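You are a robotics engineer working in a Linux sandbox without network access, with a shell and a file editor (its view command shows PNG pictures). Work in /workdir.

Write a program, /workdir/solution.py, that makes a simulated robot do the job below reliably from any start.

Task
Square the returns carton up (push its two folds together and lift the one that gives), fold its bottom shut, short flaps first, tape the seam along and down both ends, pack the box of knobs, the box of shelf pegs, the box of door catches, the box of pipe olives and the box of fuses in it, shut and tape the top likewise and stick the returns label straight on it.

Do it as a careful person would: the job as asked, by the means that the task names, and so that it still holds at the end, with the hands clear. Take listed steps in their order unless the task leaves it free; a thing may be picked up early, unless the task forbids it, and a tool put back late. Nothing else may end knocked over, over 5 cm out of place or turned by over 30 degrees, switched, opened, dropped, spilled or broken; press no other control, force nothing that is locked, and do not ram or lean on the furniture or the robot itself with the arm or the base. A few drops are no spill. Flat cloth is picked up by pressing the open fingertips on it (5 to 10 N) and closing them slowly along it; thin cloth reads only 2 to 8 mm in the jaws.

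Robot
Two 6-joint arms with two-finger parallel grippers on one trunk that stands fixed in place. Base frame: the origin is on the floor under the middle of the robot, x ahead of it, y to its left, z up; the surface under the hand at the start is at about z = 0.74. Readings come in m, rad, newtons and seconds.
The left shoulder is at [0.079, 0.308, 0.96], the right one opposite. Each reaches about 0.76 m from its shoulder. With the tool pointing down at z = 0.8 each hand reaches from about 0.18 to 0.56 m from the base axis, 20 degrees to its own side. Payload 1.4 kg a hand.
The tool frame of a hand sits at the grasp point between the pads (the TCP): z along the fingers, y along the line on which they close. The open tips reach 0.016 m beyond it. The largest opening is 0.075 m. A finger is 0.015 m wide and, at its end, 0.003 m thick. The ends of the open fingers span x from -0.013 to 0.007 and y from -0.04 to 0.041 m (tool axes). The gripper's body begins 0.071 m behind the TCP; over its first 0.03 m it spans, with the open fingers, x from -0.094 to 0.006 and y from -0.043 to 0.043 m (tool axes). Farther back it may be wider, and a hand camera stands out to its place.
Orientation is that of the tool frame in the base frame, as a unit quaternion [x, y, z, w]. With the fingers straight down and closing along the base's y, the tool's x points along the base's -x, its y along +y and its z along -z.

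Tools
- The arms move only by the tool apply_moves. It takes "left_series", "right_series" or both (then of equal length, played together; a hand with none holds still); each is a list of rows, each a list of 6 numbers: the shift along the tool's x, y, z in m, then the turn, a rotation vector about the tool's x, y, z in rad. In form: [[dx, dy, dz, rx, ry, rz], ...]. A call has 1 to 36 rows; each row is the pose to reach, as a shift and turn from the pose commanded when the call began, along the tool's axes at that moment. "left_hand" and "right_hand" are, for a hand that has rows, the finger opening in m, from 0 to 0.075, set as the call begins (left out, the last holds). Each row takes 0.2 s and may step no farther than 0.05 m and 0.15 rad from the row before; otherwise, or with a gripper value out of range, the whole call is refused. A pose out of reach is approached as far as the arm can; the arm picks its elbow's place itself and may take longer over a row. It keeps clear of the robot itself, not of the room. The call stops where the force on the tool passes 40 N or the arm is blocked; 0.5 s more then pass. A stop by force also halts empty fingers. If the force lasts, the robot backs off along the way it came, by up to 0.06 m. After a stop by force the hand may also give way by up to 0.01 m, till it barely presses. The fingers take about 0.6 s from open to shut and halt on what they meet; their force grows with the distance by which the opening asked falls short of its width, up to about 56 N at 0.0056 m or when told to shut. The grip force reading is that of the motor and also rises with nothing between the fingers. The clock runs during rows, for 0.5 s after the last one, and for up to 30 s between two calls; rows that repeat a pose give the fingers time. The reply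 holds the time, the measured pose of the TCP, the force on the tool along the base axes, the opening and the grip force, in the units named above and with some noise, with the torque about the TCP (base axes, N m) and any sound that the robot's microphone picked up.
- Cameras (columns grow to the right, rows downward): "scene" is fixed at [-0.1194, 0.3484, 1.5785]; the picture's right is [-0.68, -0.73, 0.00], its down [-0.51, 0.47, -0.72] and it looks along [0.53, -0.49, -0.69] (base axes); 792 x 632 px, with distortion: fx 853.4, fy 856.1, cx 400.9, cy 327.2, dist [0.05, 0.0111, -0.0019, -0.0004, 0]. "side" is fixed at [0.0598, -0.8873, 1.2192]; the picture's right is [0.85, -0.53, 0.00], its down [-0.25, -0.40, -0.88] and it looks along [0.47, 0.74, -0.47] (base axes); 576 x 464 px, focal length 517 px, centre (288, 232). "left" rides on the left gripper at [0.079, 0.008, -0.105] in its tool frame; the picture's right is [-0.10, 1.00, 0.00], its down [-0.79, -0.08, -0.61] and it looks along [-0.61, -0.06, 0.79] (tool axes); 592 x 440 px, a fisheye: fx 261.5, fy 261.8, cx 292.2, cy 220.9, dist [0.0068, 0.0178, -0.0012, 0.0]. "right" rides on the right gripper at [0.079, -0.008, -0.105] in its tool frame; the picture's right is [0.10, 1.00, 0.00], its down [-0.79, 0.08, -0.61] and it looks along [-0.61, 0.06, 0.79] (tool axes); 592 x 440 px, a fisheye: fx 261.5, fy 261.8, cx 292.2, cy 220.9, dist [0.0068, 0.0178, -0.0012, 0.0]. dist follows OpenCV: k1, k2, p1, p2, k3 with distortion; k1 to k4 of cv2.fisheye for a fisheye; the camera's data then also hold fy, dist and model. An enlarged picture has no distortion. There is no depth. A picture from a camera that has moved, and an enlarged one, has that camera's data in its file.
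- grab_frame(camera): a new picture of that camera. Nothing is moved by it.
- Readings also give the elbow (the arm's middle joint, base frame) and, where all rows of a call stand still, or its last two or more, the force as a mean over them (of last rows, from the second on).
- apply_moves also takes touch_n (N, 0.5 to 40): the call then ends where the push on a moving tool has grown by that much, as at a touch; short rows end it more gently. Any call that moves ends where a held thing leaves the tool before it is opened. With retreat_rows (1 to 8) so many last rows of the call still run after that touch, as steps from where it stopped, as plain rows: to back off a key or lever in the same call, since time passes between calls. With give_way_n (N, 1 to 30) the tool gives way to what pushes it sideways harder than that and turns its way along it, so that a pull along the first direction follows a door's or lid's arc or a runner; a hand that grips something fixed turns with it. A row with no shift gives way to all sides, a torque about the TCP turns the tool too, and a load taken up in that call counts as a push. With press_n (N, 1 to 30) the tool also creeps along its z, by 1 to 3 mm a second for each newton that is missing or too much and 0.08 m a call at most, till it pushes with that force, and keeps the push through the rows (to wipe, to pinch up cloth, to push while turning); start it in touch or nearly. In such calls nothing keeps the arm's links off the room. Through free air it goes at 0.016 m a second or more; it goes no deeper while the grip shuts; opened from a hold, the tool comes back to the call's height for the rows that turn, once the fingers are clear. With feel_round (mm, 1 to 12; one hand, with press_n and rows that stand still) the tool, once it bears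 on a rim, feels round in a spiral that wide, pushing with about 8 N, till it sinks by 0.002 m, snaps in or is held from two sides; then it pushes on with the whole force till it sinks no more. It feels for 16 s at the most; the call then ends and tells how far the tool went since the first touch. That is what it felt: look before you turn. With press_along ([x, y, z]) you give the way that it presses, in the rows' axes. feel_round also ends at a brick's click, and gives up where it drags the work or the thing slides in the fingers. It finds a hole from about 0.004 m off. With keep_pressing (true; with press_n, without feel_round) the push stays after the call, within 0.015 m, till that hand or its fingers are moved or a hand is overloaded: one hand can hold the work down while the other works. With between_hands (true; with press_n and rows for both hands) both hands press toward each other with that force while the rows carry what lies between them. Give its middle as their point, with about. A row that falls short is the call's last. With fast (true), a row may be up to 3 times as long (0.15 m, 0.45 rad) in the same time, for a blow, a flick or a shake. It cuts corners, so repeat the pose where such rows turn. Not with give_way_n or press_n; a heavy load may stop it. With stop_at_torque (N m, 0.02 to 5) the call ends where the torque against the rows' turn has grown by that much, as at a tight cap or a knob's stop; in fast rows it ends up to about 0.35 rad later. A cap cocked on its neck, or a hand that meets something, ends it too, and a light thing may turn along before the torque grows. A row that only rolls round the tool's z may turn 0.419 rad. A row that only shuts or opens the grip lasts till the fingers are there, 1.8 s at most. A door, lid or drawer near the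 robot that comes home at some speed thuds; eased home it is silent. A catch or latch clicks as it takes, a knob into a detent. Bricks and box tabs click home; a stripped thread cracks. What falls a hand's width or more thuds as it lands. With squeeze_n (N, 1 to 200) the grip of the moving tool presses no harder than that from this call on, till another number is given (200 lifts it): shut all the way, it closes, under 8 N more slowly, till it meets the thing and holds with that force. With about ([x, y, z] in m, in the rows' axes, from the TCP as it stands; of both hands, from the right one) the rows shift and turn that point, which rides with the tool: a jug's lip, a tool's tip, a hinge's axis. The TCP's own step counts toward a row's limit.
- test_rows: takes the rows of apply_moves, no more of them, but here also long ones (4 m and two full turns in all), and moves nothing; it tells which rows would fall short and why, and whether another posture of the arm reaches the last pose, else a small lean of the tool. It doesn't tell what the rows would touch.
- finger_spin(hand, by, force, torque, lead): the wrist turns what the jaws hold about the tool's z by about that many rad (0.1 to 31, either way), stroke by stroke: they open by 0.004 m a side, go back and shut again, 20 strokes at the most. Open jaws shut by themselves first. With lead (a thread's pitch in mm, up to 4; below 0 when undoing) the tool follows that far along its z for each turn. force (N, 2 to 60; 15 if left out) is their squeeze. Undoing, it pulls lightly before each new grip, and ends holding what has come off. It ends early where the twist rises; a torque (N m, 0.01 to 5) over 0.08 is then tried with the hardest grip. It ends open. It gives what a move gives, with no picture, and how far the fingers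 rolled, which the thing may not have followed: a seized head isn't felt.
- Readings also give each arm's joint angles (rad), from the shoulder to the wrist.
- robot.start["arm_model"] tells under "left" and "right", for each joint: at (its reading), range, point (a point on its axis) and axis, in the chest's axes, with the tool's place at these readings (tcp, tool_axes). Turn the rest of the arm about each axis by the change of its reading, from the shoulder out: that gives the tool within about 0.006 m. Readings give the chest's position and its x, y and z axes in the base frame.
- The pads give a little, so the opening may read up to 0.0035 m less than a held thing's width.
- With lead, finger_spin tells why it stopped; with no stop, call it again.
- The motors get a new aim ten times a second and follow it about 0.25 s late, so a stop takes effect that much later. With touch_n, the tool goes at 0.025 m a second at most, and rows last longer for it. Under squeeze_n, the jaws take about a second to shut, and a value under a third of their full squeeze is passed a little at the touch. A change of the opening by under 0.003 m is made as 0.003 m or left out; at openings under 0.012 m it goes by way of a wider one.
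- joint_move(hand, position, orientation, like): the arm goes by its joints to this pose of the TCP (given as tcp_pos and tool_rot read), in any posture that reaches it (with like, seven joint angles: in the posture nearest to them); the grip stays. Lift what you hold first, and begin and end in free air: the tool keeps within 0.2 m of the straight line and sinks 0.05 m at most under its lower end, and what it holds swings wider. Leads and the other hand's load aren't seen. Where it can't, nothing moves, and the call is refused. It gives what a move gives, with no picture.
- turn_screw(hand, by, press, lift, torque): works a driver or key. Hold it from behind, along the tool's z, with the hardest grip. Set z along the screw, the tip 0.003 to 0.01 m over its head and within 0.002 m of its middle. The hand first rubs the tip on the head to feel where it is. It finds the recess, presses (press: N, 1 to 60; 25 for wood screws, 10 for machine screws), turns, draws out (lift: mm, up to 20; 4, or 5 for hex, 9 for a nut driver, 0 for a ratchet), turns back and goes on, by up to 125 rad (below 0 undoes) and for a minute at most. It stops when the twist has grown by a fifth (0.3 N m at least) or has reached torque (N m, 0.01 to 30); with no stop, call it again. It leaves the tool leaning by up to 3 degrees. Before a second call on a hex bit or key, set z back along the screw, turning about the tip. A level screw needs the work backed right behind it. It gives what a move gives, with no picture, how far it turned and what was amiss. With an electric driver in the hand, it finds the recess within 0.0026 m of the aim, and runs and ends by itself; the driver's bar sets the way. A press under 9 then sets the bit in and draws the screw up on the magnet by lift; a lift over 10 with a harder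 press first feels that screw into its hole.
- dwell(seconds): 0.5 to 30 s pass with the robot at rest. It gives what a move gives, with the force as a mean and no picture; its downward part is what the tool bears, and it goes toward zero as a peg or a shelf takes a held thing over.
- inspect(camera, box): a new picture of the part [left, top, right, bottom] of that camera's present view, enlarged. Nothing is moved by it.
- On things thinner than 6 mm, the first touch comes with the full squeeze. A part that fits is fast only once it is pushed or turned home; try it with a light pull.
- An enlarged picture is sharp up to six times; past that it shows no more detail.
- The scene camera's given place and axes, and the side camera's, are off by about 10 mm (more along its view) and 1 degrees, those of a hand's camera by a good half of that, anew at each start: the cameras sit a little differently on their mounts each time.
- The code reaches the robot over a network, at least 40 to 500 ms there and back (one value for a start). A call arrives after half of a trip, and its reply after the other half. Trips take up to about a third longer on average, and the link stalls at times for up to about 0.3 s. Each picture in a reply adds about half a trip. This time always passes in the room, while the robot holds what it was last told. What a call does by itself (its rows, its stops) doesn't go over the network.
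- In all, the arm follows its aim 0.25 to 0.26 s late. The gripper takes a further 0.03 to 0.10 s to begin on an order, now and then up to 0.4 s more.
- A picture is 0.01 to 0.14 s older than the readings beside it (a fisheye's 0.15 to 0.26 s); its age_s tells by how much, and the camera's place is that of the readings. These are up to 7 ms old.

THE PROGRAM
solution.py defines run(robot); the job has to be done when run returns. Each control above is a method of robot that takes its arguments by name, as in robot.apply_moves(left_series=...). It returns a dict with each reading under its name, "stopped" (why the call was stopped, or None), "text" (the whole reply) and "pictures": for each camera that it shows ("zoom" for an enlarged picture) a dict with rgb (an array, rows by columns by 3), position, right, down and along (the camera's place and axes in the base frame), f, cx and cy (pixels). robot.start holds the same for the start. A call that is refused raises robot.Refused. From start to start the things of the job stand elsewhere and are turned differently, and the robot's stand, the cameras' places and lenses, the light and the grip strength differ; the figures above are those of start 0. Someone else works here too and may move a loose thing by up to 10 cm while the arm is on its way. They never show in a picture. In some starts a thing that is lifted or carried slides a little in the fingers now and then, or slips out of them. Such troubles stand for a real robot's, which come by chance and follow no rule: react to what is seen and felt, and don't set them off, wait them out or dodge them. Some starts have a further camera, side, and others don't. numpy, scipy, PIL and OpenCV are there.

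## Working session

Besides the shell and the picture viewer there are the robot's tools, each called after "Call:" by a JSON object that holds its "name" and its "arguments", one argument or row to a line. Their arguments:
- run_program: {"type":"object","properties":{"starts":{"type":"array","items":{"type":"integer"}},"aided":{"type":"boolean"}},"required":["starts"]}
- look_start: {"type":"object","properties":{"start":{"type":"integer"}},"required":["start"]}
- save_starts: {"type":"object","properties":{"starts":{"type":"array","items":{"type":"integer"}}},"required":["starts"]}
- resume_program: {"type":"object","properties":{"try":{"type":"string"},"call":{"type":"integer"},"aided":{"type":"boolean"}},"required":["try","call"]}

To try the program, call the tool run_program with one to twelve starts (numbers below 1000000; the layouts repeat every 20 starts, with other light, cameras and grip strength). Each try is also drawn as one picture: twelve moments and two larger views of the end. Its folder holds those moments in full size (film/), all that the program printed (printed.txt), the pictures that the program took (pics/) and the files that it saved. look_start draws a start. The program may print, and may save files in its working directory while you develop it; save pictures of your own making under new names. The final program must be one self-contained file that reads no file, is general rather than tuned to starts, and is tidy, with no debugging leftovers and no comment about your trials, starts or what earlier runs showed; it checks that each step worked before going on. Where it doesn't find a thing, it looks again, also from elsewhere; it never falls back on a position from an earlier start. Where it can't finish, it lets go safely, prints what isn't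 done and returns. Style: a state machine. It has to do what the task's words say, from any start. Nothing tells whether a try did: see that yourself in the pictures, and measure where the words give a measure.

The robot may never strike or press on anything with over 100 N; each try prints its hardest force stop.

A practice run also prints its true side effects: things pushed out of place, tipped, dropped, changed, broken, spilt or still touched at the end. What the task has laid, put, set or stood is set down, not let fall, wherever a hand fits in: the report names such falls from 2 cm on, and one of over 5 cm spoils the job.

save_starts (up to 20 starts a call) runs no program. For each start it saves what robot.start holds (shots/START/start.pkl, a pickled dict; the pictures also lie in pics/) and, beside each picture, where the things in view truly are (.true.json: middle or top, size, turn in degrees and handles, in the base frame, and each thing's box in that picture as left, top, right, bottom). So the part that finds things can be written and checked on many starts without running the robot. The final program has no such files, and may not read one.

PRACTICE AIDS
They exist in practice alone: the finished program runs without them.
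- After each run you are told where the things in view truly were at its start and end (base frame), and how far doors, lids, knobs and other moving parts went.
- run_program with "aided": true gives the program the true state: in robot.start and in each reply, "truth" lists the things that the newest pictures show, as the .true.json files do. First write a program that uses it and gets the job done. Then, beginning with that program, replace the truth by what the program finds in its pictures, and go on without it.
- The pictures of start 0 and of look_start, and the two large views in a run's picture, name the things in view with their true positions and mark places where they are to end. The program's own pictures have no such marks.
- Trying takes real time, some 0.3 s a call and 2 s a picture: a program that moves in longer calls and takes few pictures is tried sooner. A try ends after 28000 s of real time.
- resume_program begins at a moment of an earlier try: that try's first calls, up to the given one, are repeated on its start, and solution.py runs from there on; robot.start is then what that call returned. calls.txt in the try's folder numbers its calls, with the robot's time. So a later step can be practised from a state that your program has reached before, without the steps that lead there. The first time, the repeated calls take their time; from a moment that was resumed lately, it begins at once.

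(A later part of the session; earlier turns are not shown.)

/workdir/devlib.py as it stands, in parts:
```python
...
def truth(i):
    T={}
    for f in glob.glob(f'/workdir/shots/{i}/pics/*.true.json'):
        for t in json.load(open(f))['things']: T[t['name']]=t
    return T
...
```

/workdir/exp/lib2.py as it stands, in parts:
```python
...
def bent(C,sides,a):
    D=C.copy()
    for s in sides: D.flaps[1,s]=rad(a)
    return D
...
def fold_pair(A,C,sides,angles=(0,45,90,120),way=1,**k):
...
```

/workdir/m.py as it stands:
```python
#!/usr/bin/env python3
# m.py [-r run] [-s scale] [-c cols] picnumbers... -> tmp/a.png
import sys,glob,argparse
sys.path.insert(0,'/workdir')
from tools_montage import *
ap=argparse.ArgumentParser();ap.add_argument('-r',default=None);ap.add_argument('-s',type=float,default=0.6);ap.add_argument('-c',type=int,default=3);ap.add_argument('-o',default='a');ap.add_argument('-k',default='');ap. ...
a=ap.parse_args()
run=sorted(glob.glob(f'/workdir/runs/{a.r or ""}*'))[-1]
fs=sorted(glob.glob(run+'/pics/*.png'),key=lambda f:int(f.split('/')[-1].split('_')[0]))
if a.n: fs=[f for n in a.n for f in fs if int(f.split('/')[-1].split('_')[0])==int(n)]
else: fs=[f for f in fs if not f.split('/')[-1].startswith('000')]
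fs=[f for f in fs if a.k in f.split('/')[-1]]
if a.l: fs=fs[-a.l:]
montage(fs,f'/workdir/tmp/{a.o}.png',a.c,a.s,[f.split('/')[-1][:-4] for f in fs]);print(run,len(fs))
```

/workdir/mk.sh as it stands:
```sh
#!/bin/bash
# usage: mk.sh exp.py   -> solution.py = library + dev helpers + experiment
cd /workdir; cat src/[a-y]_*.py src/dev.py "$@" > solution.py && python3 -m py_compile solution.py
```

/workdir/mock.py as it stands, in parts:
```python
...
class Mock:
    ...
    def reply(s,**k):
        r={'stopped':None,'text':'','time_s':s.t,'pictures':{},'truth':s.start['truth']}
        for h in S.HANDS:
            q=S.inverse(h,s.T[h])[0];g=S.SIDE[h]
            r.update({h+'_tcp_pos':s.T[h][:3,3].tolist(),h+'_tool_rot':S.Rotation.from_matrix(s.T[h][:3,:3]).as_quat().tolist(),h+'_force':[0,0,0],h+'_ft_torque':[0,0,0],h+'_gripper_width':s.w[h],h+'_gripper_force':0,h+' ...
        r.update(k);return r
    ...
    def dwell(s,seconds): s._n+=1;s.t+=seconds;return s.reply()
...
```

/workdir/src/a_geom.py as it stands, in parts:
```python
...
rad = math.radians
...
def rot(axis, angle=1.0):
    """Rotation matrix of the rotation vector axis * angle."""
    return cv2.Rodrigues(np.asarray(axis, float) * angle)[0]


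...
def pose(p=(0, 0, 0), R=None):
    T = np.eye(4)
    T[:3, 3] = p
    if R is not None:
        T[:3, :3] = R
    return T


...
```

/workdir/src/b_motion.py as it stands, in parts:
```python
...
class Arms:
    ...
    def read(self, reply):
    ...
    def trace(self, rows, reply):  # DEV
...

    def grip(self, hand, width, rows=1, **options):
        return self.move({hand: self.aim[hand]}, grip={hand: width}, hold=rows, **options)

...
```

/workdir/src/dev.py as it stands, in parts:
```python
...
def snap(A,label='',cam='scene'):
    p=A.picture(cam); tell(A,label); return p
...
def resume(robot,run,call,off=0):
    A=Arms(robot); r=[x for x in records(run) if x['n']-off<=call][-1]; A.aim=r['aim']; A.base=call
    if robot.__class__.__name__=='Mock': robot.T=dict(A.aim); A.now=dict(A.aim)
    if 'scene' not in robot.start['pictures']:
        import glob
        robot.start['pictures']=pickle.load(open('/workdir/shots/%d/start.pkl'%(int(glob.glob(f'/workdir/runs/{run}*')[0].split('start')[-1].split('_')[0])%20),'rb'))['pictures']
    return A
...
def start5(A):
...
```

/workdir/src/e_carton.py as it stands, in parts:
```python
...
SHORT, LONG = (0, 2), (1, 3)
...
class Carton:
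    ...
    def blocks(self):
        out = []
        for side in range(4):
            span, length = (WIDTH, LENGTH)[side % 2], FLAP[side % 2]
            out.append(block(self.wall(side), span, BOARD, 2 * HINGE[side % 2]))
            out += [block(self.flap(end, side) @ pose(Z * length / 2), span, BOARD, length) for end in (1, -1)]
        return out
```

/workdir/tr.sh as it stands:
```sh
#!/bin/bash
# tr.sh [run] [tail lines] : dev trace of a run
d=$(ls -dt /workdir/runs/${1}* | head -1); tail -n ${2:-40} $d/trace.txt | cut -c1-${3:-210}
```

View /workdir/tmp/a.png

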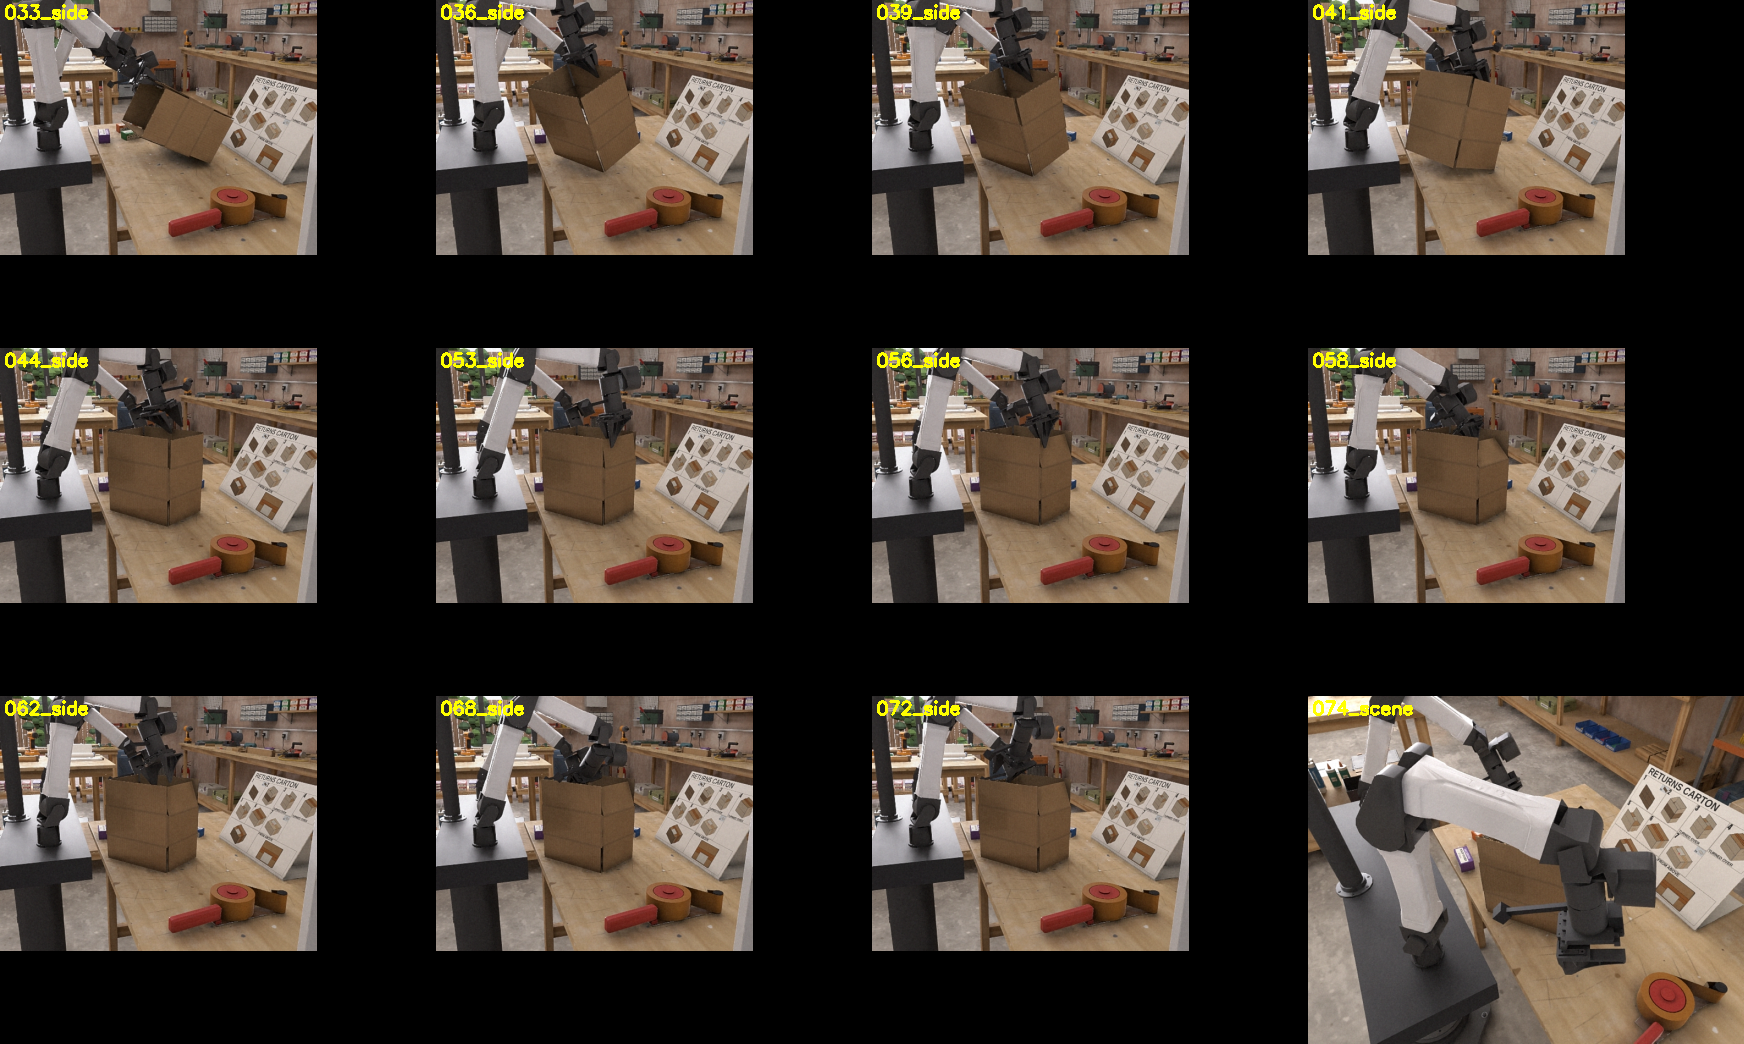

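```bash
cd /workdir
python3 - <<'E'
s=open('src/b_motion.py').read()
s=s.replace('''    def grip(self''','''    def resync(self, hand):
        """Makes the commanded pose a known one again, after a move that was cut short."""
        T = self.aim[hand]
        self.read(self.robot.joint_move(hand=hand, position=T[:3, 3].tolist(),
                                        orientation=Rotation.from_matrix(T[:3, :3]).as_quat().tolist(),
                                        like=self.reply[hand + "_joint angles"]))
        self.trace([{hand: T}], self.reply)  # DEV

    def grip(self''')
open('src/b_motion.py','w').write(s)
E
grep -n "def \|class " mock.py; cat > exp/e18.py <<'E'
def run(robot):
    A=resume(robot,'024',57); start5(A);A.resync('right')
    C=Carton(pose((0.395,-0.197,0.876),rot(Z,rad(-52))),rad(85));C=bent(C,SHORT,20)
    A.room.things['carton']=C.blocks()
    start,go=fold_pair(A,C,{'right':0,'left':2},(10,45,90,130),left=dict(r=0.065),right=dict(r=0.065))
    start(5)
    go(5,50,3);snap(A,'50','side')
    if robot.__class__.__name__!='Mock' and A.truth['returns carton right bottom flap']['now']<30: return
    go(50,90,4);snap(A,'90','side')
    go(90,20,0);snap(A,'back','side')
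    go(20,90,3);go(90,135,4);snap(A,'135','side')
    go(135,40,0);snap(A,'back','side')
    go(40,135,4);robot.dwell(seconds=5);snap(A,'135','side')
    go(135,40,0);snap(A,'back','side');robot.dwell(seconds=4);snap(A,'later','scene')
E
cat mock.py | head -50
```

```text
5:class Refused(Exception): pass
6:class Mock:
8:    def __init__(s,i):
12:    def reply(s,**k):
18:    def apply_moves(s,**k):
35:    def dwell(s,seconds): s._n+=1;s.t+=seconds;return s.reply()
36:    def grab_frame(s,camera): s._n+=1;return s.reply(pictures={camera:s.start['pictures'][camera]})
37:    def inspect(s,camera,box): s._n+=1;return s.reply(pictures={'zoom':s.start['pictures'][camera]})
"""Kinematic stand-in for dry runs: python3 mock.py START [run call]"""
import sys,copy,importlib.util,numpy as np
from devlib import *
spec=importlib.util.spec_from_file_location('sol','/workdir/solution.py');S=importlib.util.module_from_spec(spec);spec.loader.exec_module(S)
class Refused(Exception): pass
class Mock:
    Refused=Refused
    def __init__(s,i):
        s.start=start(i);s.start['truth']=list(truth(i).values());s._n=0;s.t=0
        s.T={h:S.pose(s.start[h+'_tcp_pos'],S.Rotation.from_quat(s.start[h+'_tool_rot']).as_matrix()) for h in S.HANDS}
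        s.w={h:0.075 for h in S.HANDS};s.log=[];s.worst=9
    def reply(s,**k):
        r={'stopped':None,'text':'','time_s':s.t,'pictures':{},'truth':s.start['truth']}
        for h in S.HANDS:
            q=S.inverse(h,s.T[h])[0];g=S.SIDE[h]
            r.update({h+'_tcp_pos':s.T[h][:3,3].tolist(),h+'_tool_rot':S.Rotation.from_matrix(s.T[h][:3,:3]).as_quat().tolist(),h+'_force':[0,0,0],h+'_ft_torque':[0,0,0],h+'_gripper_width':s.w[h],h+'_gripper_force':0,h+'_joint angles':[g*q[0],q[1],0,q[2],q[3],g*q[4]+np.pi/2,g*q[5]]})
        r.update(k);return r
    def apply_moves(s,**k):
        s._n+=1;T0=dict(s.T);n=max(len(k.get(h+'_series',[])) for h in S.HANDS);assert 0<n<=36
        for h in S.HANDS:
            if h+'_hand' in k: s.w[h]=k[h+'_hand'];assert 0<=s.w[h]<=0.075
        bad={}
        for i in range(n):
            for h in S.HANDS:
                if h+'_series' not in k: continue
                r=k[h+'_series'][i];T=T0[h]@S.pose(r[:3],S.rot(np.array(r[3:])))
                d,a=S.gap(T,s.T[h]);f=3 if k.get('fast') else 1;assert d<=0.05*f and a<=0.15*f,(d,a)
                q,m=S.inverse(h,T)
                if m<0.03 and (h not in bad or m<bad[h][0]): bad[h]=(round(m,2),i,q.round(2))
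                s.T[h]=T
            s.log.append((s._n,dict(s.T),dict(s.w)))
        if bad: print('!!!!!! REACH call',s._n,bad)
        s.t+=0.2*n+0.7
        return s.reply()
    def dwell(s,seconds): s._n+=1;s.t+=seconds;return s.reply()
    def grab_frame(s,camera): s._n+=1;return s.reply(pictures={camera:s.start['pictures'][camera]})
    def inspect(s,camera,box): s._n+=1;return s.reply(pictures={'zoom':s.start['pictures'][camera]})
if __name__=='__main__':
    import os;os.makedirs('/workdir/tmp/mock',exist_ok=True);os.chdir('/workdir/tmp/mock');os.system('rm -f trace.txt log.pkl')
    m=Mock(int(sys.argv[1]));S.run(m);print('sim time',m.t,'calls',m._n)
```

```bash
cd /workdir && python3 - <<'E'
s=open('mock.py').read()
s=s.replace("    def dwell(","    def joint_move(s,hand,position,orientation,like=None):\n        s._n+=1;s.t+=1;s.T[hand]=S.pose(position,S.Rotation.from_quat(orientation).as_matrix());return s.reply()\n    def dwell(")
open('mock.py','w').write(s)
E
cat > go.sh <<'E'
#!/bin/bash
# go.sh exp.py : build and dry-run
cd /workdir; ./mk.sh exp/lib1.py exp/lib2.py "$@" && python3 mock.py ${ST:-5} | tail -${N:-8}; grep "==" tmp/mock/trace.txt | grep -v "carton \[" | cut -c1-120
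E
cat > see.sh <<'E'
#!/bin/bash
# see.sh RUN [npics] [lines] : trace + montage
cd /workdir; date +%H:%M; ./tr.sh $1 ${3:-60} 400 | sed 's/inside.*|//; s/ a=\[[^]]*\]//g; s/ [a-z][bt]f=-*[01]\b//g; s/\[ */[/g; s/  */ /g; s/\. / /g; s/\.\]/]/g' | cut -c1-${W:-150}; ./m.py -r $1 -s ${S:-0.55} -l ${2:-8} -c ${C:-4} >/dev/null
E
chmod +x go.sh see.sh; ./go.sh exp/e18.py
```

```text
!!!!!! REACH call 2 {'right': (-0.18, 18, array([-0.08,  0.5 ,  0.9 ,  1.71, -0.35, -1.99]))}
!!!!!! REACH call 4 {'right': (-0.09, 0, array([-0.06,  0.47,  1.01,  1.62, -0.35, -1.98]))}
!!!!!! REACH call 5 {'right': (0.03, 1, array([-0.02,  0.43,  1.2 ,  1.51, -0.39, -1.94]))}
sim time 39.9 calls 22
== [-80.  40.   0.] [ 80.  20. -30.] 0.0072393694016039435 0.008370967952560893 0.010239920193002131
```

Call:
{"name": "resume_program", "arguments": {
  "try": "024_start5",
  "call": 57,
  "aided": true
}}

```text
start 5: the program ran to its end; ended at 156 s after 22 calls; force stops 0; side effects: none; picture: runs/025_start5/film.png
truly, at the start (base frame, m): returns carton middle [0.425, -0.195, 0.742], turned -90.0 degrees; box of knobs middle [0.269, 0.078, 0.758], turned -95.0 degrees; returns carton inside top [0.38, -0.195, 0.828], turned -90.0 degrees; box of shelf pegs middle [0.381, 0.075, 0.755], turned -163.0 degrees; box of door catches middle [0.388, 0.18, 0.757], turned 10.0 degrees; box of pipe olives middle [0.635, -0.014, 0.756], turned 130.0 degrees; box of fuses middle [0.55, -0.007, 0.754], turned 2.0 degrees; returns label middle [0.53, 0.105, 0.815], turned -90.0 degrees; returns carton left bottom flap middle [0.335, -0.16, 0.749], turned to 0.0 degrees (shut 90.0, open 0.0); returns carton front bottom flap middle [0.331, -0.195, 0.742], turned to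 0.0 degrees (shut 90.0, open 0.0); returns carton left wall middle [0.425, -0.16, 0.749], turned to 2.0 degrees (shut 90.0, open 0.0); returns carton back bottom flap middle [0.331, -0.365, 0.752], turned to 0.0 degrees (shut 90.0, open 0.0); returns carton right bottom flap middle [0.335, -0.4, 0.745], turned to -0.0 degrees (shut 90.0, open 0.0); returns carton back wall middle [0.425, -0.365, 0.752], turned to 178.0 degrees (shut 90.0, open 0.0); returns carton left top flap middle [0.515, -0.16, 0.749], turned to 0.0 degrees (shut 90.0, open 0.0); returns carton front top flap middle [0.519, -0.195, 0.742], turned to 0.0 degrees (shut 90.0, open 0.0)
truly, at the end (base frame, m): returns carton middle [0.32, -0.241, 0.876], turned -52.0 degrees; box of knobs middle [0.269, 0.078, 0.758], turned -95.0 degrees; returns carton inside top [0.389, -0.187, 0.921], turned -52.0 degrees; box of shelf pegs middle [0.381, 0.075, 0.755], turned -163.0 degrees; box of door catches middle [0.388, 0.18, 0.757], turned 10.0 degrees; box of pipe olives middle [0.635, -0.014, 0.756], turned 130.0 degrees; box of fuses middle [0.55, -0.007, 0.754], turned 2.0 degrees; returns label middle [0.53, 0.105, 0.815], turned -90.0 degrees; returns carton left bottom flap middle [0.341, -0.129, 0.929], turned to 81.9 degrees (shut 90.0, open 0.0); returns carton right bottom flap middle [0.441, -0.251, 0.928], turned to 83.0 degrees (shut 90.0, open 0.0); returns carton left wall middle [0.316, -0.094, 0.876], turned to 87.7 degrees (shut 90.0, open 0.0); returns carton back bottom flap middle [0.462, -0.138, 0.97], turned to -1.5 degrees (shut 90.0, open 0.0); returns carton front bottom flap middle [0.32, -0.242, 0.97], turned to -1.5 degrees (shut 90.0, open 0.0); returns carton right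 wall middle [0.466, -0.286, 0.876], turned to 87.7 degrees (shut 90.0, open 0.0); returns carton back wall middle [0.461, -0.139, 0.876], turned to 92.3 degrees (shut 90.0, open 0.0); returns carton left top flap middle [0.316, -0.094, 0.787], turned to 0.0 degrees (shut 90.0, open 0.0)
truly, parts that move: returns carton left bottom flap turns from 90 (shut) to 0 (open) degrees: 0 at the start, 0 to 138 on the way, 81.9 at the end; returns carton front bottom flap turns from 90 (shut) to 0 (open) degrees: 0 at the start, -3.8 to 0.3 on the way, -1.5 at the end; returns carton left wall turns from 90 (shut) to 0 (open) degrees: 2 at the start, 2 to 87.8 on the way, 87.7 at the end; returns carton back bottom flap turns from 90 (shut) to 0 (open) degrees: 0 at the start, -3.8 to 0 on the way, -1.5 at the end; returns carton right bottom flap turns from 90 (shut) to 0 (open) degrees: -0 at the start, -2.9 to 138 on the way, 83 at the end; returns carton back wall turns from 90 (shut) to 0 (open) degrees: 178 at the start, 92.2 to 178 on the way, 92.3 at the end; returns carton left top flap turns from 90 (shut) to 0 (open) degrees: 0 at the start, 0 to 0 on the way, 0 at the end; returns carton front top flap turns from 90 (shut) to 0 (open) degrees: 0 at the start, 0 to 0 on the way, 0 at the end
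```

```bash
cd /workdir && ./see.sh 025
```

```text
12:18
 [58] t=108.6 r p=[0.279 -0.52 0.982] e=[-1 -0 2] F=[1 0 1] w=59.7
== [-80 40 0] [80 20 -30] 0.0072393694016039435 0.008370967952560893 0.010239920193002131
 [59] t=116.0 r p=[0.443 -0.389 1.038] e=[-21 -77 -12] F=[-2 0 -1] w=0.0 | right hand out of reach, approached as far as the arm can: row 16 (row 16: 
 [60] t=119.0 l p=[0.315 -0.06 1.03 ] e=[1 2 -9] F=[-1 2 -2] w=0.0
 [61] t=120.9 l p=[0.32 -0.091 1.005] e=[-1 3 5] F=[-1 2 0] w=0.0 r p=[0.461 -0.294 1.006] e=[-6 2 3] F=[-1 -1 1] w=0.0
 [62] t=123.2 l p=[0.342 -0.125 0.988] e=[-6 8 15] F=[-4 6 3] w=0.0 r p=[0.441 -0.259 0.985] e=[9 -8 10] F=[4 -4 5] w=0.0
== 50 [63] carton [0.316, -0.237, 0.876] yaw -51.0 tilt 90 rbf=45 lbf=49 rw=84 lw=84 bbf=-3 fbf=-4 bw=96
 [64] t=125.6 l p=[0.354 -0.14 0.939] e=[7 -6 25] F=[2 1 4] w=0.0 r p=[0.428 -0.247 0.944] e=[3 -2 13] F=[1 -2 4] w=0.0
== 90 [65] carton [0.32, -0.243, 0.876] yaw -52.0 tilt 90 rbf=91 lbf=96 rw=88 lw=88 bbf=-2 fbf=-2 bw=92
 [66] t=128.7 l p=[0.334 -0.111 0.994] e=[4 -3 -4] F=[2 -2 1] w=0.0 r p=[0.449 -0.275 1 ] e=[-9 7 -0] F=[-3 1 -1] w=0.0
== back [67] carton [0.319, -0.24, 0.876] yaw -52.0 tilt 90 lbf=50 rbf=48 lw=88 rw=88 bbf=-2 fbf=-2 bw=92
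 [68] t=131.8 l p=[0.353 -0.138 0.94 ] e=[4 -2 20] F=[-0 2 3] w=0.0 r p=[0.422 -0.242 0.941] e=[-5 2 7] F=[1 -1 5] w=0.0
 [69] t=133.8 l p=[0.344 -0.129 0.888] e=[16 -21 22] F=[3 -4 4] w=0.0 r p=[0.431 -0.253 0.898] e=[-15 17 8] F=[-3 1 3] w=0.0
== 135 [70] carton [0.319, -0.239, 0.876] yaw -52.0 tilt 90 rbf=137 lbf=138 rw=88 lw=88 bw=92 fbf=-2
 [71] t=137.5 l p=[0.344 -0.128 0.986] e=[3 -3 -2] F=[1 -3 0] w=0.0 r p=[0.438 -0.255 0.99 ] e=[-9 9 -0] F=[-3 1 -2] w=0.0
== back [72] carton [0.319, -0.24, 0.876] yaw -52.0 tilt 90 lbf=76 rbf=74 bbf=-2 lw=88 fbf=-2 rw=88 bw=92
 [73] t=141.2 l p=[0.345 -0.129 0.889] e=[17 -21 24] F=[4 -5 4] w=0.0 r p=[0.434 -0.254 0.898] e=[-13 16 8] F=[-2 2 3] w=0.0
== 135 [75] carton [0.32, -0.24, 0.876] yaw -52.0 tilt 90 rbf=138 lbf=138 rw=88 lw=88 bw=92 fbf=-2
 [76] t=150.7 l p=[0.343 -0.128 0.987] e=[3 -3 -1] F=[2 -3 1] w=0.0 r p=[0.437 -0.255 0.989] e=[-10 9 -1] F=[-2 -0 -2] w=0.0
== back [77] carton [0.32, -0.241, 0.876] yaw -52.0 tilt 90 lbf=82 rbf=83 lw=88 bbf=-2 fbf=-2 rw=88 bw=92
== later [79] carton [0.32, -0.241, 0.876] yaw -52.0 tilt 90 lbf=82 rbf=83 lw=88 bbf=-2 fbf=-2 rw=88 bw=92
```

View /workdir/tmp/a.png

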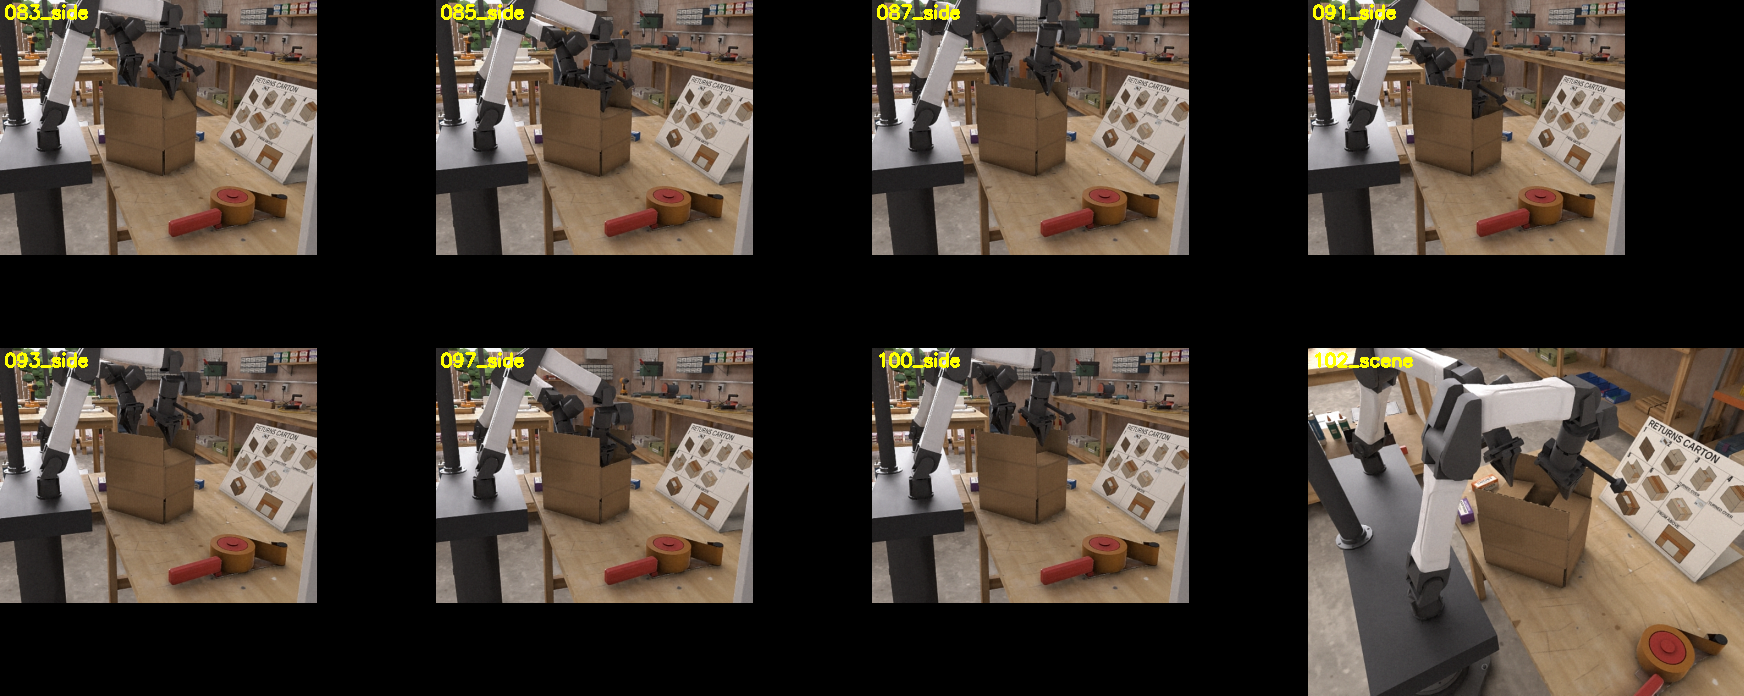

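```bash
cd /workdir; wc -l src/*.py exp/lib*.py; cat go.sh see.sh
```

```text
  175 src/a_geom.py
  169 src/b_motion.py
  143 src/c_room.py
   21 src/d_gun.py
   57 src/dev.py
   45 src/e_carton.py
   32 exp/lib1.py
   95 exp/lib2.py
  737 total
#!/bin/bash
# go.sh exp.py : build and dry-run
cd /workdir; ./mk.sh exp/lib1.py exp/lib2.py "$@" && python3 mock.py ${ST:-5} | tail -${N:-8}; grep "==" tmp/mock/trace.txt | grep -v "carton \[" | cut -c1-120
#!/bin/bash
# see.sh RUN [npics] [lines] : trace + montage
cd /workdir; date +%H:%M; ./tr.sh $1 ${3:-60} 400 | sed 's/inside.*|//; s/ a=\[[^]]*\]//g; s/ [a-z][bt]f=-*[01]\b//g; s/\[ */[/g; s/  */ /g; s/\. / /g; s/\.\]/]/g' | cut -c1-${W:-150}; ./m.py -r $1 -s ${S:-0.55} -l ${2:-8} -c ${C:-4} >/dev/null
```

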